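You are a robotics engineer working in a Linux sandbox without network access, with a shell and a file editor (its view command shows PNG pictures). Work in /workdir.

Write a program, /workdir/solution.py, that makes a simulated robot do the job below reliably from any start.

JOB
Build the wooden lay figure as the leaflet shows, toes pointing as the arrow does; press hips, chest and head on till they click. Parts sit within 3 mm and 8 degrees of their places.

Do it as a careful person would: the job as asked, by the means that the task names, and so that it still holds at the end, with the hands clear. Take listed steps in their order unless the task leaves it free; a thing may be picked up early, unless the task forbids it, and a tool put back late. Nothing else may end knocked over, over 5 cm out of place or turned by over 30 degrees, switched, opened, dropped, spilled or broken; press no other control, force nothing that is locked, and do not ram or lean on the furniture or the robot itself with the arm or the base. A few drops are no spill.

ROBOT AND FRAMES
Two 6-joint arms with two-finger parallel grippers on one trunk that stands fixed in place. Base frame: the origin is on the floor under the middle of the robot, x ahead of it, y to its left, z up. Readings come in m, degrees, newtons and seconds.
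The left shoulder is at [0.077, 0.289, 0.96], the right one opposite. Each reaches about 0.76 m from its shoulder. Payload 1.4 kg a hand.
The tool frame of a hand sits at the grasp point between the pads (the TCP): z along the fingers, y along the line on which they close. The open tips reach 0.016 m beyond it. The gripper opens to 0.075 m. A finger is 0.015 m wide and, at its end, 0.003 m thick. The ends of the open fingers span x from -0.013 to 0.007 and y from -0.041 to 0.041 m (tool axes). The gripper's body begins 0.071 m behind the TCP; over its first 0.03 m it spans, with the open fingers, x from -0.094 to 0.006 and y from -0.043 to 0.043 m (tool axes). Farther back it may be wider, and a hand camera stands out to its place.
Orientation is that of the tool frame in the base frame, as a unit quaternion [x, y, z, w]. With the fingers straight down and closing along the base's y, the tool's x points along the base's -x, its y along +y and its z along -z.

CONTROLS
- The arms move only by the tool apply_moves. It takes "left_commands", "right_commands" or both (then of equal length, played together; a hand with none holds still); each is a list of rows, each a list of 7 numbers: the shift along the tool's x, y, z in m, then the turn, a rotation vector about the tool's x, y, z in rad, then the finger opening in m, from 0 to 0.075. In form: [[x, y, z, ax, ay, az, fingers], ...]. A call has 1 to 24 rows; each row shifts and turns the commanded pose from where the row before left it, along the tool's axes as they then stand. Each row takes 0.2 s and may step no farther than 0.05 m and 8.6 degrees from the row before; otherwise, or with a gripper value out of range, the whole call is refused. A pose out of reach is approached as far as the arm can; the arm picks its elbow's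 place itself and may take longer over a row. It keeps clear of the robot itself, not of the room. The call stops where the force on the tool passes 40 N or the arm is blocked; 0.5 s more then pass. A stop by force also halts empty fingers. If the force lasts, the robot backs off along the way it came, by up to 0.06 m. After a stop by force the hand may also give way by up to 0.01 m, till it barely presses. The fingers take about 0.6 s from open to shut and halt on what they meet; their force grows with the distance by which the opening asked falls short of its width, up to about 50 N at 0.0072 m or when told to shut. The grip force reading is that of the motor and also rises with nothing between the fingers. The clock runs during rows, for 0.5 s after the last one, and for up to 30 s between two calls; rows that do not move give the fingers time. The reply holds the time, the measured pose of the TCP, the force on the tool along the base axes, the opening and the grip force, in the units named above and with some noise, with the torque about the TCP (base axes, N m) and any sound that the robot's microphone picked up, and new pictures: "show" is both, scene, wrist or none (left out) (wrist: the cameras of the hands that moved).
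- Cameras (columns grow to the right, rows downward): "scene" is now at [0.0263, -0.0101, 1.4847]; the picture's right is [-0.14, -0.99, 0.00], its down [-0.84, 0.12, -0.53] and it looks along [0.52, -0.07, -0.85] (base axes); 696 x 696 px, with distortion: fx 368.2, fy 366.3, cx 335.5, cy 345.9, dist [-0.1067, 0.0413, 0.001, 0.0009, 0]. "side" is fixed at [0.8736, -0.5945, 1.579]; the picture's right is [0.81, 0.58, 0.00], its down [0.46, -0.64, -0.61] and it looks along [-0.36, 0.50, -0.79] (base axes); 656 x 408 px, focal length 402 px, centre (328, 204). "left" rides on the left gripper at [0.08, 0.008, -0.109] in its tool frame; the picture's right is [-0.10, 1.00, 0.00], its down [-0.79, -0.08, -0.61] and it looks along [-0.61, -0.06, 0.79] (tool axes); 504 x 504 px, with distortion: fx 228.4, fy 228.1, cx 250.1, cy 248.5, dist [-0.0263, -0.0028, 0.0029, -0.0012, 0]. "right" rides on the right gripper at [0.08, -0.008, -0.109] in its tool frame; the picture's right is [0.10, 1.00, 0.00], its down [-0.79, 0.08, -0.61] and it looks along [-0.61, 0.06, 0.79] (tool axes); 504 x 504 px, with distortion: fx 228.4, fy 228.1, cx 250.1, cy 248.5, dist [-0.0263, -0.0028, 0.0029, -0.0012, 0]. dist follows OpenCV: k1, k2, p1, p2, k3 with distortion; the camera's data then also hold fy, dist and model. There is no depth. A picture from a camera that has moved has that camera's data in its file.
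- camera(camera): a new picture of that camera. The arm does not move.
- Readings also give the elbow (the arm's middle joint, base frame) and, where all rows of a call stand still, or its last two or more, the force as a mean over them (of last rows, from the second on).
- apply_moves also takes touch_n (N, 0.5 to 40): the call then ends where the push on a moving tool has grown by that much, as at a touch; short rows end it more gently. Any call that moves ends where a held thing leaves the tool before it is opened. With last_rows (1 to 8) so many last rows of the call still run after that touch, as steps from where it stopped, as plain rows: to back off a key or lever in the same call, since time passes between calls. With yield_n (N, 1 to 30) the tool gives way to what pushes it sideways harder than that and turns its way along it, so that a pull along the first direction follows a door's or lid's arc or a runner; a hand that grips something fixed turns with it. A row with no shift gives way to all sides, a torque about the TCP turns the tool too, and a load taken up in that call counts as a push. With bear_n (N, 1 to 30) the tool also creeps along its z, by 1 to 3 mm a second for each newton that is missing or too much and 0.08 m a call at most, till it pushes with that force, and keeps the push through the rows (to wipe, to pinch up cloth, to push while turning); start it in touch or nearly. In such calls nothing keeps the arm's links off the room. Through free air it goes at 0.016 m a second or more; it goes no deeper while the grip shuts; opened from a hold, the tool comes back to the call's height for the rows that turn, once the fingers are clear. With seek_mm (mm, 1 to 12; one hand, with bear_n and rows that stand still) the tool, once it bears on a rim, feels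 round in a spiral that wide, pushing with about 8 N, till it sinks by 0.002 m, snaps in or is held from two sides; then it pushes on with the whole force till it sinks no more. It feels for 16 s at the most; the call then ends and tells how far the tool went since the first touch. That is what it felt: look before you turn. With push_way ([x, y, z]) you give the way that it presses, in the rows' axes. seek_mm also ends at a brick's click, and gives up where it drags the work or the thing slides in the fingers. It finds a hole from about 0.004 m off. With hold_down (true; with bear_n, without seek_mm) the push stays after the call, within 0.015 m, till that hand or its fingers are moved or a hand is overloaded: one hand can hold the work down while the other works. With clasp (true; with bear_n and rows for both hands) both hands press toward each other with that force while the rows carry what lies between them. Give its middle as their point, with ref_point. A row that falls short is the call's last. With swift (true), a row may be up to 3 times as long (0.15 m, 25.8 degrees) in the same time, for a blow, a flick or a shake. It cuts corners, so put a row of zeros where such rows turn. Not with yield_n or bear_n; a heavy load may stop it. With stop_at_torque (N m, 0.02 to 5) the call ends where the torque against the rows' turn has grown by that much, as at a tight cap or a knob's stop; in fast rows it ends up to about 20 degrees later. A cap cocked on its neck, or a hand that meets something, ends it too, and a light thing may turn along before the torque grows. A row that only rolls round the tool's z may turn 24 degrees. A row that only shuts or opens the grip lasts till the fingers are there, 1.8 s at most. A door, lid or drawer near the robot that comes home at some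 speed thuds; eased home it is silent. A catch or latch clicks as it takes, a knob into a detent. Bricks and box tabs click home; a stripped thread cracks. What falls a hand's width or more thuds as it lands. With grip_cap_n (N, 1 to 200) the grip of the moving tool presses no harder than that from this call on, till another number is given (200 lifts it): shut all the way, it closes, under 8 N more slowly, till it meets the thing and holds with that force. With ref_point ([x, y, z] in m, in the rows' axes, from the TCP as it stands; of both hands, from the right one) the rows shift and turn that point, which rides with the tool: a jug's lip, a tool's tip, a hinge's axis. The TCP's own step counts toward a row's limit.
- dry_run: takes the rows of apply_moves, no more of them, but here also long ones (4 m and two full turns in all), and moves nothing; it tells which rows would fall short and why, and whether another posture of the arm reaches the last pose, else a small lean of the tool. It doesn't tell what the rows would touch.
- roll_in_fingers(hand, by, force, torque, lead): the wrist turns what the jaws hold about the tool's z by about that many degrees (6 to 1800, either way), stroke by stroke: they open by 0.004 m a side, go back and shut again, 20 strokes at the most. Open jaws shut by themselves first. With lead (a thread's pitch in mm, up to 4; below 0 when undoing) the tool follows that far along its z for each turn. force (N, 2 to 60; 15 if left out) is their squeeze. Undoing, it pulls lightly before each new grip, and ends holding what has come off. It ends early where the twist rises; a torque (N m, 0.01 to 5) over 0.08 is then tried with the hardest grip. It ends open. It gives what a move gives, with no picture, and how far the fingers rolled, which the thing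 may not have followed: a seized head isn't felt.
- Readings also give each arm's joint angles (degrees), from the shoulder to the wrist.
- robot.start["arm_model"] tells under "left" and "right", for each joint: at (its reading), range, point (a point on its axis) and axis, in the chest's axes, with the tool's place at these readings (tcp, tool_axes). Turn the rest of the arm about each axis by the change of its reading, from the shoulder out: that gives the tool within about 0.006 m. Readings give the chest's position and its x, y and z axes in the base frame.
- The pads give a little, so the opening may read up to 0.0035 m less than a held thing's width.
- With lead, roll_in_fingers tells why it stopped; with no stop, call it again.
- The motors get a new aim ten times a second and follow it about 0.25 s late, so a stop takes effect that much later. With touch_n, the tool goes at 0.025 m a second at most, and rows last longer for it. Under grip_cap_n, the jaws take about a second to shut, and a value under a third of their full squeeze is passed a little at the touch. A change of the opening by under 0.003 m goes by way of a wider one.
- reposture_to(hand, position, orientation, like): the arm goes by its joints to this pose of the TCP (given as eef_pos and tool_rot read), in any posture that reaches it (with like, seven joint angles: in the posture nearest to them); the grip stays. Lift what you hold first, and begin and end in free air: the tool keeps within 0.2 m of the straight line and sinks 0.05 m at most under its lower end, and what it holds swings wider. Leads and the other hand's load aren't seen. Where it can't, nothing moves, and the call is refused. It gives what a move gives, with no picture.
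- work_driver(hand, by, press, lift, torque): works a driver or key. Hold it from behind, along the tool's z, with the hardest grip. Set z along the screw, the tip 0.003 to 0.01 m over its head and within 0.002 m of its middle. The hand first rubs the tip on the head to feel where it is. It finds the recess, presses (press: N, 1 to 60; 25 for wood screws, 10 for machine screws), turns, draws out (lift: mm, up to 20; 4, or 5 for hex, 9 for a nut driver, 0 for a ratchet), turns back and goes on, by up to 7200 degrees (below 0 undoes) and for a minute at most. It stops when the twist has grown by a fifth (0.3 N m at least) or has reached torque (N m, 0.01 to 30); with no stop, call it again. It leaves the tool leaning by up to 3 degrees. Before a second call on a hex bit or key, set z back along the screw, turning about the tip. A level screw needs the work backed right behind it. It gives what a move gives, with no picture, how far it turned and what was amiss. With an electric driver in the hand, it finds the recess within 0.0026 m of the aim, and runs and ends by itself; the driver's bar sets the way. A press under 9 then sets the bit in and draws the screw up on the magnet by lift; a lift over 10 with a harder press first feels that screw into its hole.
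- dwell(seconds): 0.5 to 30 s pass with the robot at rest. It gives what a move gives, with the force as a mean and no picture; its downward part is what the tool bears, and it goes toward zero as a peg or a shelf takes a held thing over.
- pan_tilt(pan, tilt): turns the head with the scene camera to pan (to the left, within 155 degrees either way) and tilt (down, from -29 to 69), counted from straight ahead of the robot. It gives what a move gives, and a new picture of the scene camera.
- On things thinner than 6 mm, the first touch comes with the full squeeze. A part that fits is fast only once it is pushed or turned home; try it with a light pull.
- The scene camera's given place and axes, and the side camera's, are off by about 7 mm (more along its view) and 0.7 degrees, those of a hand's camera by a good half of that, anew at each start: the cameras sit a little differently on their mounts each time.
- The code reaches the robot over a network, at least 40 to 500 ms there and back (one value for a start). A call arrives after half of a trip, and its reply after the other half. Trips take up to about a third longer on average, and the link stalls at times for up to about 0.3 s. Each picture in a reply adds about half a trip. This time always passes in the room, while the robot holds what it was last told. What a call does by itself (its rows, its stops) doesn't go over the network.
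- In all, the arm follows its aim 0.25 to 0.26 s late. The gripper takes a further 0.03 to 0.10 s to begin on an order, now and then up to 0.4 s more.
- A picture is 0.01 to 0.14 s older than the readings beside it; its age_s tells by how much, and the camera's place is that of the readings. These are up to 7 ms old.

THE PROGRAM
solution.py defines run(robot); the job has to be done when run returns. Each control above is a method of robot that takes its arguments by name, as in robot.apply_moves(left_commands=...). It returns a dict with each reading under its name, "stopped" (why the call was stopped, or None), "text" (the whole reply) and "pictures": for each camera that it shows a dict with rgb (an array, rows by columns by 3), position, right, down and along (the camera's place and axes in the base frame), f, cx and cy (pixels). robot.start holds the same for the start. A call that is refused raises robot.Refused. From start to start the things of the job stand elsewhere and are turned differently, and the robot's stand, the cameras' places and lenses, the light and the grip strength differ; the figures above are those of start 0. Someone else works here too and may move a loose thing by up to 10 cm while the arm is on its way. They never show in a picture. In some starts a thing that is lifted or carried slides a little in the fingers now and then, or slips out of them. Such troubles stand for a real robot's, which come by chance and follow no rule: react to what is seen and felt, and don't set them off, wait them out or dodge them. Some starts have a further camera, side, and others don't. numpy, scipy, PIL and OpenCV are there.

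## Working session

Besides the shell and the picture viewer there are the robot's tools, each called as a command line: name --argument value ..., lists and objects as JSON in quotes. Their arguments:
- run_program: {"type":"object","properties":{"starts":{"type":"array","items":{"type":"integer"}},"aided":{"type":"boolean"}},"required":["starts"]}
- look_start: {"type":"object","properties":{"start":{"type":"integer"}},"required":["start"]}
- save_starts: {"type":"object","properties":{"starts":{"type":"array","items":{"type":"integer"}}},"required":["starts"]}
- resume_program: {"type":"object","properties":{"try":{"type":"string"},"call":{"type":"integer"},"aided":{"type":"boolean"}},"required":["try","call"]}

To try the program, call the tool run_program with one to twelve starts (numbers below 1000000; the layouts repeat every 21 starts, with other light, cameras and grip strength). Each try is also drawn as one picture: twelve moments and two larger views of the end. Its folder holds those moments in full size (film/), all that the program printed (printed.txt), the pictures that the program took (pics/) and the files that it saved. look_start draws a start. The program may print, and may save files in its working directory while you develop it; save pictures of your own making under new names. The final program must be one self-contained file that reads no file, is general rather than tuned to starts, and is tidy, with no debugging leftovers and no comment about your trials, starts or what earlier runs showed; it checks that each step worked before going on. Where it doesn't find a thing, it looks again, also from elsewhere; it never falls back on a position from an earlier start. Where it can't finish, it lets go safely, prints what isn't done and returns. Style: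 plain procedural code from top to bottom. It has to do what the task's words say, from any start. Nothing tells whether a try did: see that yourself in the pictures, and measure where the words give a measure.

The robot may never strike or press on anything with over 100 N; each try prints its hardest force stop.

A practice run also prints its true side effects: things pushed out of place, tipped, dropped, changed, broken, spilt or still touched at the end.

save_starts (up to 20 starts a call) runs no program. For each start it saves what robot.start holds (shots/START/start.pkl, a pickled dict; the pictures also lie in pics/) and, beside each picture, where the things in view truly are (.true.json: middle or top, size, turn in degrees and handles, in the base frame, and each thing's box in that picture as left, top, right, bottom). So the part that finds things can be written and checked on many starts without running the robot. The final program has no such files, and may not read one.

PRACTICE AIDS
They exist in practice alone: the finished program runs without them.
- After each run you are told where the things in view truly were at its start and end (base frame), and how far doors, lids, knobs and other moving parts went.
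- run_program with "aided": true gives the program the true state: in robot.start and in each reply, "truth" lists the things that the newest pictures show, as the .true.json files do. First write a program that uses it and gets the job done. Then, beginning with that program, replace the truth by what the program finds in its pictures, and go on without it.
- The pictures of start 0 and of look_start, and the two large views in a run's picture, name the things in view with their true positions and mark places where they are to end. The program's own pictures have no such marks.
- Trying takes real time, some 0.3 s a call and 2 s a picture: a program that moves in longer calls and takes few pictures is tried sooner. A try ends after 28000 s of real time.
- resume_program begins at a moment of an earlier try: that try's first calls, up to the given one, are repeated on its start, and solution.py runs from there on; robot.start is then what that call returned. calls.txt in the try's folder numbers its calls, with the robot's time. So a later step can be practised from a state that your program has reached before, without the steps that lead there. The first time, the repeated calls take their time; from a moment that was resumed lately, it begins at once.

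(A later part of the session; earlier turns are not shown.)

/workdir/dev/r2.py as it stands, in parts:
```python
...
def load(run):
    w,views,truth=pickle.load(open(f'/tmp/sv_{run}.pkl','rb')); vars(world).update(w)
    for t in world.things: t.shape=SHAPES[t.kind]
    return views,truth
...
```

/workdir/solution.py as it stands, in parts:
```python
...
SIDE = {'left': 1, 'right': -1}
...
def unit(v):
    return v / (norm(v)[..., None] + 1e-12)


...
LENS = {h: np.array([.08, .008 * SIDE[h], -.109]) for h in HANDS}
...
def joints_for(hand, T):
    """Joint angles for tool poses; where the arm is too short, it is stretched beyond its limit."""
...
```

View /workdir/runs/039_start102/film.png

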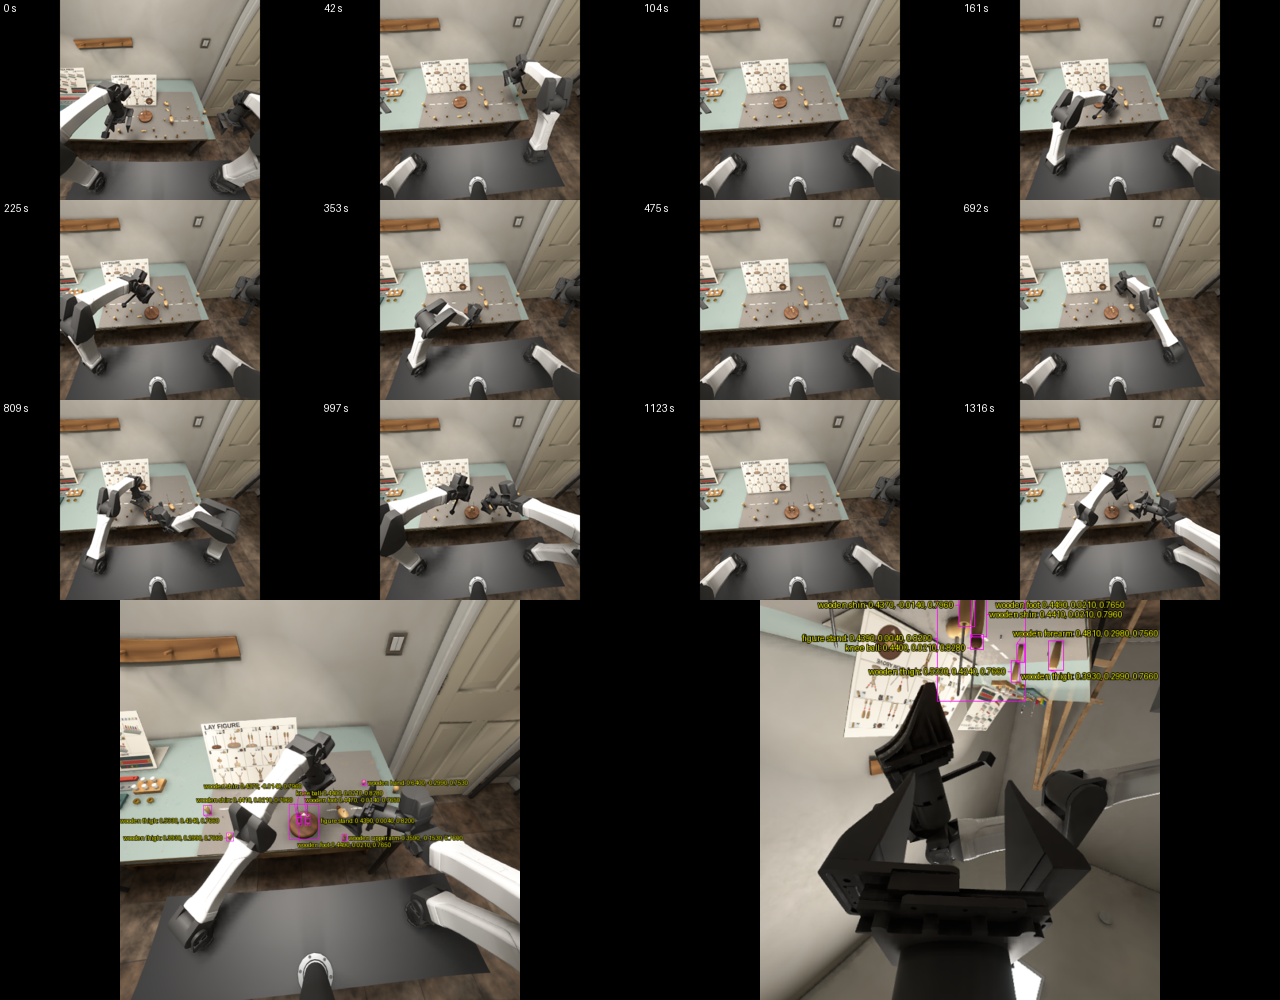

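```bash
cd /workdir && cat src/65_motion.py src/30_arm.py
```

```text
# ---------------------------------------------------------------------------------------------------- moving

USUAL_SAG = np.array([0, .2, .1, 0, 0, 0]) * DEG
MOST_LAG, STRETCH = 9.7 * DEG, np.array([0, 0, 3, 0, 0, 0]) * DEG


def read_pose(reply, hand):
    T = shift(reply[hand + '_eef_pos'])
    T[:3, :3] = Rotation.from_quat(reply[hand + '_tool_rot']).as_matrix()
    return T


def note(reply):
    """Takes a reply's readings into the estimate."""
    for hand in HANDS:
        q = joints_for(hand, read_pose(reply, hand))
        travelled = q - world.joints.get(hand, q)
        age_play(hand, travelled)
        world.sag[hand] = USUAL_SAG + (world.sag[hand] - USUAL_SAG) * np.exp(-norm(travelled) / (40 * DEG))
        world.joints[hand], world.opening[hand] = q, reply[hand + '_opening']
    world.sounds += re.findall('snap|click|pop', str(reply.get('heard')))
    world.reply = reply
    return reply


def take_command(hand):
    """Makes the pose at which the tool stands its commanded pose."""
    reply = world.reply
    world.aim[hand], world.sent[hand], world.sag[hand] = world.joints[hand], read_pose(reply, hand), USUAL_SAG
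    try:
        note(world.robot.reposture_to(hand=hand, position=reply[hand + '_eef_pos'], orientation=reply[hand + '_tool_rot'],
                                      like=reply[hand + '_joint angles']))
    except world.robot.Refused:
        pass


def command(hand, q, push=None):
    """What to ask of the soft joints for the true posture q, with the tool pushing with the given force."""
    F = frames(hand, q)
    twists = joint_twists(F)
    push = world.push[hand] if push is None else push
    give = (push @ twists[:3] + np.cross(F[-1, :3, 3], push) @ twists[3:]) / STIFFNESS
    give /= max(1, abs(give).max() / MOST_LAG)
    return q - world.x[six(OFFSETS[hand])] - world.x[six(PLAYS[hand])] - world.sag[hand] + give


def rows_to(hand, tools):
    """Rows that lead the commanded pose through these poses; the robot counts in steps of 0.1 mm."""
    rows = []
    for tool in tools:
        step = np.round(difference(inverse(world.sent[hand]) @ tool, np.eye(4)), 4)
        world.sent[hand] = world.sent[hand] @ nudged(np.eye(4), step)
        rows.append([*step.tolist(), world.grip[hand]])
    return rows


def mount(thing, step, height=0.):
    sigma = spread([.6, .6, 1], [3.5, 3.5, 7]) if thing.kind == 'hand' else spread([.3, .3, 1], [.7, .7, 4 * (thing.shape.ways > 0)])
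    anchor(thing, 'mounted', step, pose(step) @ shift(UP * height), sigma)
    step.thing, step.good, thing.step = thing, False, None


def note_fall(thing):
    """A thing has left the fingers: it is taken to be on its rod or on the table below, till a look tells."""
    world.push[thing.parent], thing.doubted = np.zeros(3), True
    if thing.step:
        mount(thing, thing.step)
    else:
        set_loose(thing, shift(UP * (MAT_TOP - pose(thing)[Z, 3])) @ pose(thing), 5, 5)


def send(rows, **options):
    """Plays rows for one or both hands. After a stop, their commands start anew from where they stand."""
    try:
        reply = note(world.robot.apply_moves(**{hand + '_commands': rows[hand] for hand in rows}, **options))
    except world.robot.Refused as refusal:
        for hand in rows:
            take_command(hand)
        raise Setback(refusal)
    trouble = reply['stopped']
    for hand in HANDS:
        thing = held(hand)
        if reply['stopped'] and hand in rows:
            world.aim[hand], world.sent[hand] = world.joints[hand], read_pose(reply, hand)
        if thing and not world.grip[hand] and (world.opening[hand] < max(thing.move.width - .008, .001) or 'left the tool' in str(trouble)):
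            note_fall(thing)
            trouble = f'the {thing.kind} slipped out of the fingers'
    if trouble:
        raise Setback(trouble)
    return reply


def play(hand, commands, opening=None, **options):
    """Leads the arm's command through these joint angles, as far as it can go; each takes as many rows as it needs."""
    world.grip[hand] = world.grip[hand] if opening is None else float(np.clip(opening, 0, WIDEST))
    path = [world.aim[hand]]
    for q in np.clip(commands, LOWEST + .3 * DEG - STRETCH, HIGHEST - .3 * DEG):
        tools = frames(hand, np.linspace(path[-1], q, 9))[:, -1]
        steps = np.array([difference(a, b) for a, b in zip(tools[1:], tools)])
        count = int(8 * max(norm(steps[:, :3]).max() / .045, norm(steps[:, 3:]).max() / (8 * DEG))) + 1
        path += list(np.linspace(path[-1], q, count + 1)[1:])
    for i in range(1, len(path), 24):
        some = np.array(path[i:i + 24])
        world.aim[hand] = some[-1]
        if 'out of reach' in send({hand: rows_to(hand, frames(hand, some)[:, -1])}, **options)['text']:
            return take_command(hand)


def set_fingers(hand, opening, **options):
    play(hand, [world.aim[hand]], opening, **options)


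def travel(hand, goal, opening=None):
    """Takes the arm to a posture by a free way."""
    if held(hand) or opening and clearance(hand, true_joints(hand)[None], opening, room_spheres())[0] < 2 * LEAST_GAP:
        opening = None
    way = route(hand, goal, opening or world.opening[hand])
    play(hand, [world.aim[hand]] + [command(hand, q) for q in np.repeat(way, 2, axis=0)[:-1]], opening)
    if norm(difference(pose(hand), true_frames(hand, goal)[-1]) / spread(25, 10)) > 1:
        take_command(hand)
        raise Setback(f'the {hand} arm did not arrive')


def glide(hand, tool, learn=0., push=None, pace=1.):
    """Moves the tool straight to a pose, so smoothly that the joints trail their commands evenly.
    The share learn of what they trail by is asked for on top from then on. Returns how far off the tool ends."""
    goal = solve(hand, tool)
    start, end = frames(hand, np.array([world.aim[hand], command(hand, goal, push)]))[:, -1]
    change = difference(end, start)
    t = np.linspace(0, 1, int(2 * np.sqrt(max(norm(change[:3]), .1 * norm(change[3:])) / MM) / pace) + 4)[1:]
    play(hand, joints_for(hand, np.array([nudged(start, change * s) for s in t * t * (3 - 2 * t)])))
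    world.sag[hand] = np.clip(world.sag[hand] + learn * (true_joints(hand) - goal), -3 * DEG, 3 * DEG)
    return (inverse(tool) @ pose(hand))[:3, 3]


def relax(hand):
    """Takes away most of what the tool pushes with; the rest keeps it from pulling."""
    play(hand, np.linspace(world.aim[hand], command(hand, true_joints(hand)), 6)[1:-1])


def back(tool, distance):
    """A tool pose drawn back along its fingers."""
    return tool @ shift(0, 0, -distance)


def go_home(*hands):
    """Takes the arms out of the way; the other arm goes first if it bars the way."""
    for hand in hands:
        if sweep_length(true_joints(hand), HOME[hand]) > .04:
            try:
                travel(hand, HOME[hand], WIDEST)
            except NoWay:
                for mover in OTHER[hand], hand:
                    travel(mover, HOME[mover], WIDEST)


def look(*cameras):
    """New views from the scene camera or from the given hands, with the arms at rest."""
    rows = {h: [[0.] * 6 + [world.grip[h]]] for h in HANDS if h in cameras or 'scene' in cameras}
    reply = send(rows, show='scene' if 'scene' in cameras else 'wrist')
    return [classify(new_view(camera, reply['pictures'][camera])) for camera in cameras]


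def behind(eye, points, spheres):
    """Whether any of the spheres stands between the eye and one of the points."""
    rays, offsets = unit(points - eye), spheres[:, :3] - eye
    along = np.clip(rays @ offsets.T, 0, norm(points - eye)[:, None] - .01)
    return (norm(offsets - along[..., None] * rays[:, None]) < spheres[:, 3]).any()


def viewpoint(hand, probes, preference, spheres, screens=(), hiders=NOTHING):
    """The posture that shows the probes to the hand's camera; preference(directions, distances) is a further cost."""
    target, screens = probes.mean(0), [(pose(world.mat), LEAFLET), *screens]
    swing, tilt, below, distance = grid(np.arange(-90, 91, 15) * DEG, np.arange(-15, 76, 10) * DEG,
                                        np.array([8, 20, 30]) * DEG, [.14, .18, .22, .28, .35, .45]).T
    tools = aimed(heading(target - SHOULDER[hand]) + swing, tilt)
    directions = (tools @ turn(Y, -below))[:, :3, Z]
    eyes = target - directions * distance[:, None]
    q = solve(hand, shift(eyes) @ tools @ shift(-LENS[hand]))
    cost = strain(hand, q) + preference(directions, distance) + (30 * DEG - below)
    order = np.argsort(cost)[:np.isfinite(cost).sum()]
    for some in np.array_split(order, len(order) // 60 + 1):
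        for i in some[clearance(hand, q[some], WIDEST, spheres) > TRAVEL_GAP] if len(some) else ():
            if not screened(eyes[i], probes, screens, .004).any() and not behind(eyes[i], probes, hiders):
                return q[i]
    raise NoWay(f'the {hand} hand has no place to look from')

# ---------------------------------------------------------------------------------------------------- the arms

SHOULDER = {h: np.array([.06, .3 * SIDE[h], .96]) for h in HANDS}
LINKS = [shift(0, 0, 0), shift(.02, 0, 0), shift(0, 0, .264), shift(-.06, 0, .2449), shift(0, 0, .074), shift(0, 0, 0)]
AXES = (Z, Y, Y, Y, X, Z)
TOOL = np.array([.0439, 0, .1663])
LOWEST, HIGHEST = np.array([-140, -85, 18, -88, -88, -118]) * DEG, np.array([140, 100, 170, 88, 88, 118]) * DEG
STIFFNESS = np.array([80., 80., 80., 10., 10., 10.])
LENS = {h: np.array([.08, .008 * SIDE[h], -.109]) for h in HANDS}
WIDEST = .075


def frames(hand, q):
    """Poses of the six joints and, last, of the tool."""
    T, out = shift(SHOULDER[hand]), []
    for j in range(6):
        T = T @ LINKS[j] @ turn(AXES[j], q[..., j])
        out.append(T)
    return np.stack(out + [T @ shift(TOOL)], -3)


def joint_twists(F):
    """For each joint, the velocity of the base frame's origin and the spin that it gives the tool."""
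    spin = F[range(6), :3, AXES]
    return np.c_[np.cross(F[:6, :3, 3], spin), spin].T


def joints_for(hand, T):
    """Joint angles for tool poses; where the arm is too short, it is stretched beyond its limit."""
    wrist = T[..., :3, 3] - T[..., :3, :3] @ TOOL - SHOULDER[hand]
    swing = heading(wrist)
    M = turn(Z, -swing) @ T
    pitch = wrap(np.arctan2(M[..., 0, 2], M[..., 2, 2]) - np.pi / 2) + np.pi / 2
    upper, fore, bend = LINKS[2][Z, 3], norm(LINKS[3][:3, 3]), np.arctan2(-LINKS[3][X, 3], LINKS[3][Z, 3])
    r = norm(wrist[..., :2]) - LINKS[1][X, 3] - LINKS[4][Z, 3] * np.sin(pitch)
    z = wrist[..., Z] - LINKS[4][Z, 3] * np.cos(pitch)
    cosine = (r * r + z * z - upper ** 2 - fore ** 2) / (2 * upper * fore)
    elbow = np.arccos(np.clip(cosine, -1, 1))
    lift = np.arctan2(r, z) - np.arctan2(fore * np.sin(elbow), upper + fore * np.cos(elbow))
    return np.stack([swing, lift, elbow + bend, pitch - lift - elbow - bend, -np.arcsin(np.clip(M[..., 1, 2], -1, 1)),
                     np.arctan2(M[..., 1, 0], M[..., 1, 1])], -1)


def aimed(azimuth, tilt):
    """Tool orientation with the fingers tilted from straight down toward an azimuth, closing horizontally."""
    return turn(Z, azimuth) @ turn(Y, np.pi - tilt)


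def slab(*sections, bevels=SIX_SIDES):
    """A convex piece from sections (z, x from, x to, y from, y to) in mm; returns its corners and planes."""
    corners = np.array([(x, y, z) for z, x0, x1, y0, y1 in sections for x in (x0, x1) for y in (y0, y1)]) * MM
    return corners, facets(corners, bevels)


FINGER = [slab((16, -5.5, 5.5, 0, 3), (2, -17, 6, 0, 5.5), bevels=unit(grid([-1, 0, 1], [-1, 0, 1], [.45, 1.3]))),
          slab((2, -17, 6, 0, 5.5), (-42, -53, 6, 0, 24)),
          slab((-42, -53, 6, 0, 24), (-64, -76, 7, 0, 28), (-72, -90, 7, 0, 28))]
HAND_BODY = [slab((-66, -94, 7, -48, 48), (-102, -94, 7, -48, 48)), slab((-100, -76, -12, -32, 32), (-200, -76, -12, -32, 32))]
CAMERA = {h: [slab(*[(z, x0, x1, 8 * SIDE[h] - 14, 8 * SIDE[h] + 14) for z, x0, x1 in
                     ((-100, 84, 88), (-116, 64, 101), (-123, 66, 104), (-139, 80, 84))]),
              slab((-104, 0, 75, -10, 10), (-128, 0, 85, -10, 10))] for h in HANDS}


def hand_pieces(hand, opening, camera=True):
    """The convex pieces (corners, planes) of a gripper in its tool frame."""
    pieces = []
    for s in (-1, 1):
        for corners, planes in FINGER:
            planes = planes * [1, s, 1, 1]
            planes[:, 3] -= planes[:, Y] * s * opening / 2
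            pieces.append((corners * [1, s, 1] + [0, s * opening / 2, 0], planes))
    return pieces + HAND_BODY + (CAMERA[hand] if camera else [])


ARM_PIECES = [(1, slab((-40, -42, 42, -50, 50), (300, -42, 42, -50, 50))),
              (2, slab((-40, -60, 40, -42, 42), (30, -100, 40, -42, 42), (280, -95, -25, -42, 42))),
              (3, slab((-35, -42, 42, -45, 45), (112, -42, 42, -45, 45))),
              (3, slab(*[(z, -95, -35, -y, y) for z, y in ((35, 15), (58, 31), (87, 31), (105, 13))]))]


def arm_spheres(hand, F, opening):
    """An arm with the joint poses F as coarse spheres, from the fingers back to the shoulder."""
    side = [[(-.001, s * opening / 2, .008, .01), (-.009, s * (opening / 2 + .006), -.012, .017),
             (-.018, s * (opening / 2 + .01), -.04, .03), (-.016, s * .035, -.078, .035), (-.07, s * .035, -.078, .035)]
            for s in (-1, 1)]
    local = [(6, np.vstack(side)), (6, chain(LENS[hand] + [.007, 0, -.01], (0, 0, -.11), .022, .03)),
             (6, chain((-.044, 0, -.1), (-.044, 0, -.16), .04, .04)), (3, np.array([(0, 0, .074, .055), (-.065, 0, .07, .044), (0, 0, 0, .055)])),
             (2, chain((-.06, 0, .245), (-.03, 0, .02), .055, .05)), (1, chain((0, 0, .264), (0, 0, 0), .06, .06))]
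    return np.concatenate([moved(F[..., i, :, :], spheres) for i, spheres in local], -2)
```

```bash
cd /workdir && cat src/60_space.py | sed -n 1,133p; sed -n '450,501p' runs/039_start102/calls.txt | awk '{printf "%s:%s:%s ", $1,$2,substr($4,1,5)}'; echo; ls runs/039_start102/pics | sort -n | tail -16 | tr '\n' ' '; cat runs/039_start102/pics/$(ls runs/039_start102/pics | grep left.json | sort -n | tail -1) | head -c 700
```

```text
# ---------------------------------------------------------------------------------------------------- free space

PEGS = np.array([(x, y, 3, 3) for x, y in [(-95, 340), (-175, 340), (-95, 210), (-175, 210), (-167, -332)]
                 + [(-67, -140 - 50 * i) for i in range(6)]]) * MM
LEAFLET_RIM = np.vstack([chain(LEAFLET[0][a], LEAFLET[0][b], .006, .012) for a, b in ((0, 4), (4, 5), (5, 1))])
BEAM, POST = slab((740, -200, 165, -415, 415), (905, -200, 165, -415, 415)), slab((900, -60, 60, -60, 60), (1550, -60, 60, -60, 60))
BEAM_RIM = chain((.157, -.22, .897), (.157, .22, .897), .011, .015)
ARM_GAP, TRAVEL_GAP, LEAST_GAP = .025, .02, .003
ATTEMPTS = [(TRAVEL_GAP, .2, 0, 9), (TRAVEL_GAP, .15, 25, .2), (.015, .1, 40, .22), (.01, .03, 60, .25), (.006, 0, 90, .3)]
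HOME = {h: joints_for(h, shift(SHOULDER[h]) @ turn(Z, SIDE[h] * 35 * DEG) @ shift(.25, 0, .14) @ aimed(0, 45 * DEG)) for h in HANDS}


def room_spheres(ignore=()):
    return np.vstack([present_spheres(ignore), BEAM_RIM, moved(pose(world.mat), np.r_[PEGS, LEAFLET_RIM])])


def arm_at(hand, q, opening):
    """An arm at one or more postures, as spheres that include the gap that the other arm has to keep."""
    return arm_spheres(hand, true_frames(hand, q), opening).reshape(-1, 4) + [0, 0, 0, ARM_GAP]


def strain(hand, q):
    """A cost that grows near the joints' limits and is infinite beyond them."""
    q = q - world.x[six(OFFSETS[hand])]
    spare = np.minimum(q - LOWEST, HIGHEST - q)
    cost = np.exp(-spare / (np.array([8, 8, 14, 6, 10, 10]) * DEG)).sum(-1) * 2 + .25 * (q[..., 4] ** 2 + .3 * q[..., 5] ** 2)
    return np.where((spare > 0).all(-1), cost, np.inf)


def outside(piece, points):
    planes = piece[1].astype(np.float32)
    return (planes[:, :3] @ points.reshape(-1, 3).T.astype(np.float32) + planes[:, 3:]).max(0).reshape(points.shape[:-1])


def table_gap(points):
    """How far points lie from the leaflet and the robot's beam, and above the table and any lost thing that may stand on it."""
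    unseen = max([0] + [t.shape.spheres[:, Z].max() for t in lost()])
    return np.min([points[..., Z] - level(points) - unseen, outside(BEAM, points),
                   outside(LEAFLET, apply(inverse(pose(world.mat)), points))], axis=0)


def clearance(hand, q, opening, spheres, load=NOTHING):
    """For each posture, the smallest gap of the arm and its load to the room and to the spheres."""
    if len(q) > 300:
        return np.concatenate([clearance(hand, some, opening, spheres, load) for some in np.array_split(q, 2)])
    F = true_frames(hand, q)
    cargo = moved(F[:, -1], load)
    coarse = np.concatenate([arm_spheres(hand, F, opening)[:, :-8], cargo], 1)
    gap = (norm(coarse[..., :3] - SHOULDER[hand]) - coarse[..., 3]).min(1) - .08
    for piece, leeway in (POST, 0), (BEAM, .015):
        gap = np.minimum(gap, (outside(piece, coarse[..., :3]) - coarse[..., 3]).min(1) + leeway)
    gap = np.minimum(gap, (table_gap(cargo[..., :3]) - cargo[..., 3]).min(1, initial=.05))
    for link, pieces in [(6, hand_pieces(hand, opening))] + [(i, [piece]) for i, piece in ARM_PIECES]:
        corners = np.vstack([c for c, _ in pieces])
        allowance = np.select([corners[:, Z] > 0, corners[:, X] < -.08], [3.5, -12], -4) * MM if link == 6 else (link == 1) - 4 * MM
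        gap = np.minimum(gap, (table_gap(apply(F[:, link], corners)) + allowance).min(1))
        corners = np.r_[corners, load[:, :3]] if link == 6 else corners
        middle, half = (corners.max(0) + corners.min(0)) / 2, np.ptp(corners, axis=0) / 2
        centres = apply(F[:, link], middle)
        squares = np.square(centres).sum(1)[:, None] - 2 * centres @ spheres[:, :3].T + np.square(spheres[:, :3]).sum(1)
        n, m = np.nonzero(squares < np.square(norm(half) + spheres[:, 3] + .03))
        local = np.einsum('ni,nij->nj', spheres[m, :3] - F[n, link, :3, 3], F[n, link, :3, :3])
        near = (abs(local - middle) - half).max(1, initial=-1) < spheres[m, 3] + .04
        n, local, radii = n[near], local[near], spheres[m[near], 3]
        gaps = [(planes[:, :3] @ local.T + planes[:, 3:]).max(0) for _, planes in pieces]
        gaps += [norm(local - s[:3]) - s[3] for s in load if link == 6]
        np.minimum.at(gap, n, np.min(gaps, axis=0) - radii)
    return gap


def sweep_length(a, b):
    """Roughly how far the farthest part of an arm travels between postures."""
    return norm((a - b) * [.55, .55, .45, .25, .19, .13])


def by_ways(hand, ends, count):
    """Postures that a way between two others may pass through: some regular ones and so many at random."""
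    tools = true_frames(hand, ends)[:, -1]
    inward = unit((SHOULDER[hand] - tools[:, :3, 3]) * [1, 1, 0])
    poses = [shift(UP * up + inward * back) @ tools @ shift(0, 0, -out)
             for up, back, out in grid([0, .05, .12, .2], [0, .1, .2], [0, .06])[1:]]
    poses += [shift(SHOULDER[hand]) @ turn(Z, swing * DEG) @ shift(r, 0, z) @ aimed(0, 45 * DEG)[None]
              for swing, r, z in grid(np.arange(-75, 76, 15), [.26, .38], [-.03, .08, .2])]
    steps = (world.random.normal(size=(count, 6)) + np.r_[UP, 0, 0, 0]) * spread(90, 20) * np.linspace(.2, 1, count)[:, None]
    poses += [[nudged(tool, step) for tool in tools] for step in steps]
    vias = np.vstack([solve(hand, np.vstack(poses)), HOME[hand]])
    return vias[np.isfinite(strain(hand, vias))]


def shortest_way(lengths, passable):
    """The shortest way from node 0 to node 1, trying out only the edges that it would use; None if there is none."""
    checked = set()
    for _ in range(300):
        total, before = dijkstra(lengths, indices=0, return_predecessors=True)
        if not np.isfinite(total[1]):
            break
        path = [1]
        while path[0]:
            path.insert(0, before[path[0]])
        for a, b in [edge for edge in zip(path, path[1:]) if edge not in checked]:
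            if not passable(a, b):
                lengths[a, b] = lengths[b, a] = np.inf
                break
            checked.add((a, b))
        else:
            return path[1:]


def route(hand, goal, opening):
    """Postures by which the arm reaches the goal, as clear of everything as may be."""
    thing, other = held(hand), OTHER[hand]
    load = moved(inverse(pose(hand)) @ pose(thing), thing.shape.spheres) if thing else NOTHING
    spheres = np.vstack([room_spheres([thing]), arm_at(other, true_joints(other), world.opening[other])])
    ends = np.array([true_joints(hand), goal])
    end_gaps = clearance(hand, ends, opening, spheres, load)

    def clear(q):
        wanted = np.minimum((end_gaps + growth * sweep_length(q[:, None], ends)).min(1) - 2 * MM, gap)
        return clearance(hand, q, opening, spheres, load) > wanted

    def passable(a, b):
        return clear(np.linspace(nodes[a], nodes[b], int(sweep_length(nodes[a], nodes[b]) / .012) + 2)).all()
    for gap, growth, count, longest in ATTEMPTS:
        vias = by_ways(hand, ends, count)
        nodes = np.r_[ends, vias[clear(vias)]]
        off_mat = ~on_mat(true_frames(hand, nodes)[:, -1, :3, 3]) * (.3 if thing else 0)
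        lengths = sweep_length(nodes[:, None], nodes)
        path = shortest_way(np.where(lengths < longest, lengths + .05 + off_mat + off_mat[:, None], np.inf), passable)
        if path:
            return nodes[path]
    raise NoWay(f'the {hand} arm has no free way')
450:1166.5:apply 451:1168.5:apply 452:1171.6:apply 453:1177.6:apply 454:1179.2:apply 455:1180.2:apply 456:1181.6:repos 457:1182.7:repos 458:1190.8:apply 459:1192.4:apply 460:1196.7:apply 461:1199.7:apply 462:1200.7:apply 463:1204.1:apply 464:1206.6:apply 465:1207.9:apply 466:1210.7:apply 467:1211.7:apply 468:1215.7:apply 469:1219.3:apply 470:1220.3:apply 471:1223.0:apply 472:1225.6:apply 473:1226.6:apply 474:1229.7:apply 475:1231.5:apply 476:1233.3:apply 477:1236.1:apply 478:1238.3:apply 479:1239.3:apply 480:1244.5:apply 481:1245.5:apply 482:1246.5:apply 483:1250.6:apply 484:1253.6:apply 485:1254.6:apply 486:1257.1:apply 487:1260.0:apply 488:1264.5:apply 489:1268.3:apply 490:1272.6:apply 491:1276.6:apply 492:1280.8:apply 493:1284.3:apply 494:1288.0:apply 495:1292.3:apply 496:1296.1:apply 497:1299.7:apply 498:1303.9:apply 499:1308.2:apply 500:1311.6:apply 501:1316.0:apply 
526_left.json 526_left.png 526_right.json 526_right.png 532_left.json 532_left.png 532_right.json 532_right.png 536_left.json 536_left.png 536_right.json 536_right.png 539_left.json 539_left.png 539_right.json 539_right.png {"position": [0.4028, 0.0674, 1.0089], "right": [0.9366, 0.3504, -0.0004], "down": [0.208, -0.5548, 0.8056], "along": [0.2821, -0.7545, -0.5924], "f": 228.4, "cx": 250.1, "cy": 248.5, "fy": 228.1, "dist": [-0.0263, -0.0028, 0.0029, -0.0012, 0], "model": "radial", "age_s": 0.026}
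```

```bash
cd /workdir && python - <<'E'
import glob,os,json,numpy as np
import solution as S
from PIL import Image, ImageDraw
def tool(f,hand):
    j=json.load(open(f)); C=np.eye(4)
    C[:3,0],C[:3,1],C[:3,2],C[:3,3]=j['right'],j['down'],j['along'],j['position']
    s=S.SIDE[hand]
    M=np.eye(4); M[:3,0]=S.unit(np.array([-.10*s,1,0])); M[:3,2]=S.unit(np.array([-.61,-.06*s,.79])); M[:3,1]=np.cross(M[:3,2],M[:3,0]); M[:3,3]=S.LENS[hand]
    return C@np.linalg.inv(M)
np.set_printoptions(precision=3,suppress=True,linewidth=200)
fs=sorted(glob.glob('runs/039_start102/pics/*left.json'),key=lambda f:int(os.path.basename(f).split('_')[0]))
for f in fs[-10:]:
    T=tool(f,'left'); print(os.path.basename(f),T[:3,3],T[:3,2],np.round(S.joints_for('left',T)/S.DEG))
fs=sorted(glob.glob('runs/039_start96/pics/*.png'),key=lambda f:int(os.path.basename(f).split('_')[0]))
print(' '.join(os.path.basename(f)[:-4].replace('left','l').replace('right','r').replace('scene','s').replace('_','') for f in fs[:230]))
E
```

```text
479_left.json [0.438 0.01  0.921] [ 0.106 -0.407 -0.907] [-35.  36.  71.  53.  16.  41.]
494_left.json [0.428 0.012 0.862] [ 0.318 -0.689 -0.651] [-32.  23. 116.  -3.  25.  27.]
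512_left.json [0.405 0.204 0.819] [ 0.338 -0.032 -0.941] [-15.  21. 119.  21.  -3. -15.]
515_left.json [0.412 0.204 0.774] [ 0.329 -0.03  -0.944] [-15.  29. 120.  13.  -3. -15.]
520_left.json [0.416 0.208 0.786] [ 0.33  -0.023 -0.944] [-14.  27. 118.  16.  -3. -14.]
523_left.json [ 0.434 -0.024  0.943] [ 0.162 -0.268 -0.95 ] [-41.  47.  46.  69.   6.  22.]
526_left.json [ 0.433 -0.027  0.937] [ 0.148 -0.264 -0.953] [-41.  49.  45.  70.   6.  22.]
532_left.json [ 0.433 -0.028  0.923] [ 0.123 -0.273 -0.954] [-41.  49.  47.  68.   7.  22.]
536_left.json [ 0.432 -0.028  0.953] [ 0.126 -0.277 -0.952] [-41.  51.  36.  76.   7.  22.]
539_left.json [ 0.44  -0.033  0.926] [ 0.095 -0.256 -0.962] [-41.  58.  29.  79.   8.  22.]
000s 000l 000r 000side 006s 007s 009l 012l 014l 017l 020l 024r 027r 029r 032r 034r 038r 041r 043r 046r 049r 051r 054r 056r 059s 064l 068l 074l 076l 082l 085l 089l 095l 099r 099l 102l 102r 108r 108l 112r 112l 115r 115l 120l 120r 123l 123r 127l 127r 135r 135l 141r 141l 144l 148l 154l 157r 157l 161r 161l 166l 166r 175s 180r 180l 184l 187l 193l 196l 196r 199r 199l 204r 204l 207l 207r 210r 210l 216l 216r 225r 225l 228l 231l 237l 240r 240l 243l 243r 250r 250l 259r 259l 262l 265l 274l 277l 277r 280r 280l 289r 289l 299s 304r 304l 308l 311l 317l 321s 323l 325l 327l 329l 331l 334r 336r 338r 341r 343r 346l 348l 350l 352l 354l 357l 359l 361l 363l 365l 367s 369l 371l 373l 375l 377l 380r 382r 384r 386r 389r 392l 394l 396s 398l 400l 402l 404l 406l 409r 411r 413r 415r 417r 420r 422r 424r 426r 428r 430r 432r 434r 436r 438r 440r 442r 445r 447r 449r 451r 454l 456l 458s 460l 462l 464l 466l 468l 471r 473r 475r 477r 479r 481s 483l 485l 487l 489l 491l 494r 496r 498r 500r 502r 505l 508l 510l 512l 514l 516l 518l 520l 522l 524l 526s 528l 530l 532l 534l 536l 539r 541r 543r 545r 547r 549r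 551r 554r 556r 558r 560r 562r 564r 566r 568r 570r 572r 575l 577l 579l 581l
```

View /workdir/runs/039_start96/film.png

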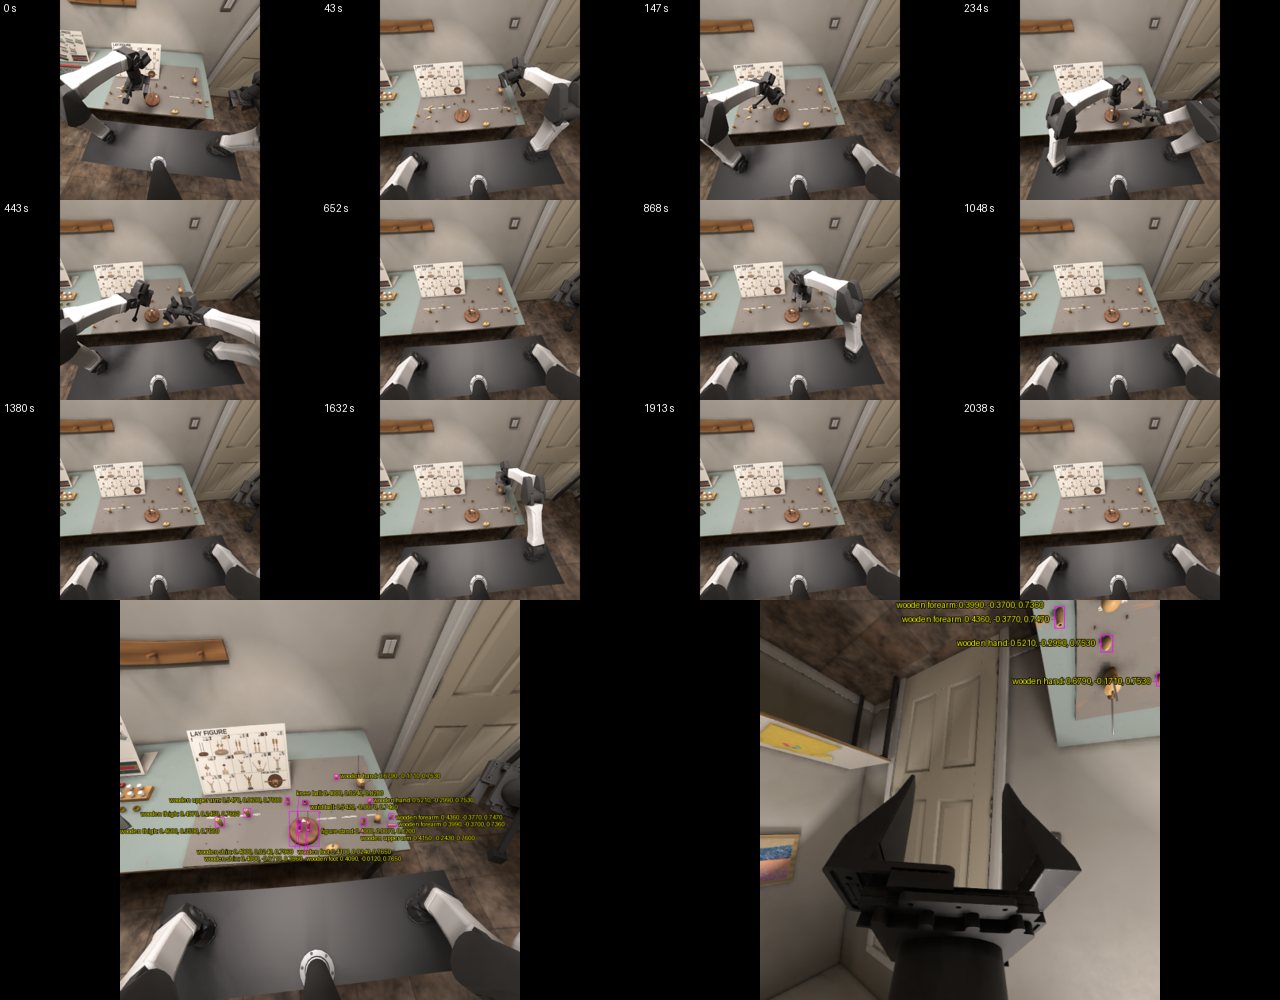

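```bash
cd /workdir && python - <<'E'
import glob,os,json,numpy as np
import solution as S
from PIL import Image, ImageDraw
def tool(f,hand):
    j=json.load(open(f)); C=np.eye(4)
    C[:3,0],C[:3,1],C[:3,2],C[:3,3]=j['right'],j['down'],j['along'],j['position']
    s=S.SIDE[hand]
    M=np.eye(4); M[:3,0]=S.unit(np.array([-.10*s,1,0])); M[:3,2]=S.unit(np.array([-.61,-.06*s,.79])); M[:3,1]=np.cross(M[:3,2],M[:3,0]); M[:3,3]=S.LENS[hand]
    return C@np.linalg.inv(M)
np.set_printoptions(precision=3,suppress=True,linewidth=200)
key=lambda f:int(os.path.basename(f).split('_')[0])
sel=[f'runs/039_start96/pics/{n}.png' for n in ('308_left','311_left','317_left','321_scene')]
for f in sel[:3]:
    T=tool(f[:-3]+'json','left'); print(f[-12:],T[:3,3],T[:3,2],np.round(S.joints_for('left',T)/S.DEG))
hits=[]
for f in sorted(glob.glob('runs/039_start100/pics/*t.json'),key=key):
    h='left' if 'left' in f else 'right'
    T=tool(f,h)
    if T[0,3]>.68 and T[2,3]<.86:
        print(os.path.basename(f),T[:3,3],T[:3,2],T[:3,1],np.round(S.joints_for(h,T)/S.DEG)); hits.append(f[:-4]+'png')
sel+=hits[:4]
W=Image.new('RGB',(4*400,2*400))
for i,f in enumerate(sel):
    W.paste(Image.open(f).convert('RGB').resize((400,400)),((i%4)*400,(i//4)*400))
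W.save('view/fail.png')
E
sed -n '280,292p' runs/039_start96/calls.txt | tr '\n' ';'; grep -n "upper arm\|'knee'" src/20_parts.py; cat tools/build.py | head -50; ls dev
```

```text
308_left.png [0.357 0.299 0.808] [ 0.198 -0.102 -0.975] [  1.  17. 126.  25.   6.  14.]
311_left.png [0.367 0.297 0.766] [ 0.194 -0.091 -0.977] [  1.  26. 126.  17.   5.  13.]
317_left.png [0.37  0.288 0.78 ] [ 0.189 -0.113 -0.975] [ -0.  24. 125.  20.   6.  12.]
858_left.json [0.701 0.026 0.819] [ 0.67  -0.589 -0.452] [0.66  0.751 0.   ] [-19.  72.  49.  -2.  20.  10.]
865_left.json [0.701 0.018 0.827] [ 0.647 -0.59  -0.483] [ 0.665  0.746 -0.018] [-20.  74.  41.   6.  20.  10.]
915_right.json [ 0.768 -0.227  0.781] [ 0.853  0.352 -0.386] [-0.521  0.537 -0.663] [  5.  77.  55. -18. -16. -53.]
918_right.json [ 0.783 -0.224  0.77 ] [ 0.855  0.351 -0.382] [-0.517  0.532 -0.671] [  5.  83.  44. -14. -16. -53.]
926_right.json [ 0.793 -0.216  0.789] [ 0.848  0.357 -0.391] [-0.528  0.532 -0.662] [  6.  85.  34.  -6. -16. -53.]
1018_right.json [ 0.742 -0.133  0.789] [ 0.783  0.448 -0.433] [-0.617  0.643 -0.454] [ 12.  74.  55. -12. -16. -38.]
1021_right.json [ 0.758 -0.127  0.776] [ 0.781  0.451 -0.431] [-0.62   0.638 -0.457] [ 12.  81.  42.  -7. -16. -38.]
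1033_right.json [ 0.711 -0.131  0.843] [ 0.765  0.211 -0.608] [-0.235  0.971  0.039] [14. 66. 49. 13. -1.  2.]
1035_right.json [ 0.716 -0.147  0.848] [ 0.694  0.407 -0.593] [-0.474  0.879  0.048] [ 10.  68.  44.  17. -17.  -9.]
1073_right.json [ 0.714 -0.128  0.849] [ 0.769  0.221 -0.601] [-0.245  0.969  0.042] [14. 66. 46. 14. -1.  2.]
1075_right.json [ 0.719 -0.146  0.847] [ 0.696  0.405 -0.593] [-0.468  0.882  0.052] [ 10.  69.  41.  18. -16.  -9.]
1116_right.json [ 0.715 -0.128  0.844] [ 0.764  0.217 -0.608] [-0.24   0.97   0.043] [14. 67. 44. 15. -1.  2.]
1118_right.json [ 0.721 -0.145  0.845] [ 0.695  0.406 -0.594] [-0.472  0.88   0.049] [ 10.  70.  39.  19. -16.  -9.]
1159_right.json [ 0.712 -0.131  0.847] [ 0.767  0.21  -0.605] [-0.236  0.971  0.037] [14. 66. 47. 14. -1.  2.]
1161_right.json [ 0.718 -0.147  0.847] [ 0.694  0.405 -0.595] [-0.471  0.881  0.05 ] [ 10.  69.  42.  18. -16.  -9.]
1202_right.json [ 0.711 -0.131  0.847] [ 0.764  0.214 -0.608] [-0.24   0.97   0.039] [14. 65. 48. 14. -1.  2.]
1204_right.json [ 0.717 -0.146  0.849] [ 0.694  0.409 -0.592] [-0.473  0.88   0.052] [ 10.  68.  42.  18. -17.  -9.]
280 716.0 s apply_moves;281 717.0 s apply_moves;282 719.5 s apply_moves;283 720.6 s apply_moves;284 723.2 s apply_moves;285 724.3 s apply_moves;286 727.6 s apply_moves;287 728.7 s apply_moves;288 733.5 s apply_moves;289 736.2 s apply_moves;290 737.3 s apply_moves;291 739.8 s apply_moves;292 740.9 s apply_moves;63:    'knee': shape([(DARK, lathe([5.2, 6.6, 7.6, 8.1, 8.3, 8.1, 7.6, 6.6, 5.2], [0, 14]))], 0, [((0, 0, 7), None, 17)],
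78:    'upper arm': shape([(LIGHT, lathe([6.2, 7.2, 7.8, 7.85, 7.85, 7.65, 7.3, 6.8, 6.3], [0, 31.3])),
86:KIT = ['stand', 'hips', 'waist', 'chest', 'head'] + 2 * ['foot', 'shin', 'knee', 'thigh', 'upper arm', 'forearm', 'hand']
import glob,sys,re
src=''.join(open(f).read() for f in sorted(glob.glob('/workdir/src/*.py'))).rstrip()+'\n'
open('/workdir/dev/core.py','w').write(src+'\n\ndef trace(*a): print(*a)\ndef trace_low(*a): pass\n')
open('/workdir/dev/full.py','w').write(src+open('/workdir/dev/hooks.py').read())
if 'dev' in sys.argv: open('/workdir/solution.py','w').write(src+open('/workdir/dev/hooks.py').read()+''.join(open(f).read() for f in sys.argv[2:]))
if 'final' in sys.argv: open('/workdir/solution.py','w').write(re.sub(r'(?m)^ *trace\w*\(.*\)\n','',src))
__pycache__
aid.py
armview.py
armview2.py
armview3.py
cal0.pkl
cal0b.pkl
cal1.py
cal2.py
cal3.py
calls.py
col1.py
collect.py
core.py
cu.py
dry.py
ent.py
feet.py
fit1.pkl
fit1.py
fit1v.py
fit2.py
fr1.py
fr2.py
fr3.py
ft.py
full.py
hands.py
hooks.py
k2.py
k3.py
kd.py
kin.py
ks.py
lay.py
lib0.py
lk.py
log
looks.pkl
mats.pkl
mksnap.py
motor.py
off.py
pv.py
r1.py
r2.py
r3.py
rect1.py
replay.py
rethread.py
snap.py
sv.py
sweep.py
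t1.py
t10.py
t11.py
t12.py
t13.py
t2.py
t20.py
t21.py
t22.py
t23.py
t24.py
t25.py
t26.py
t27.py
t3.py
t30.py
t31.py
t4.py
t40.py
t41.py
t42.py
t5.py
t6.py
t7.py
t8.py
t9.py
vis0.py
why.py
x1.py
x2.py
x3.py
x4.py
x_top.py
```

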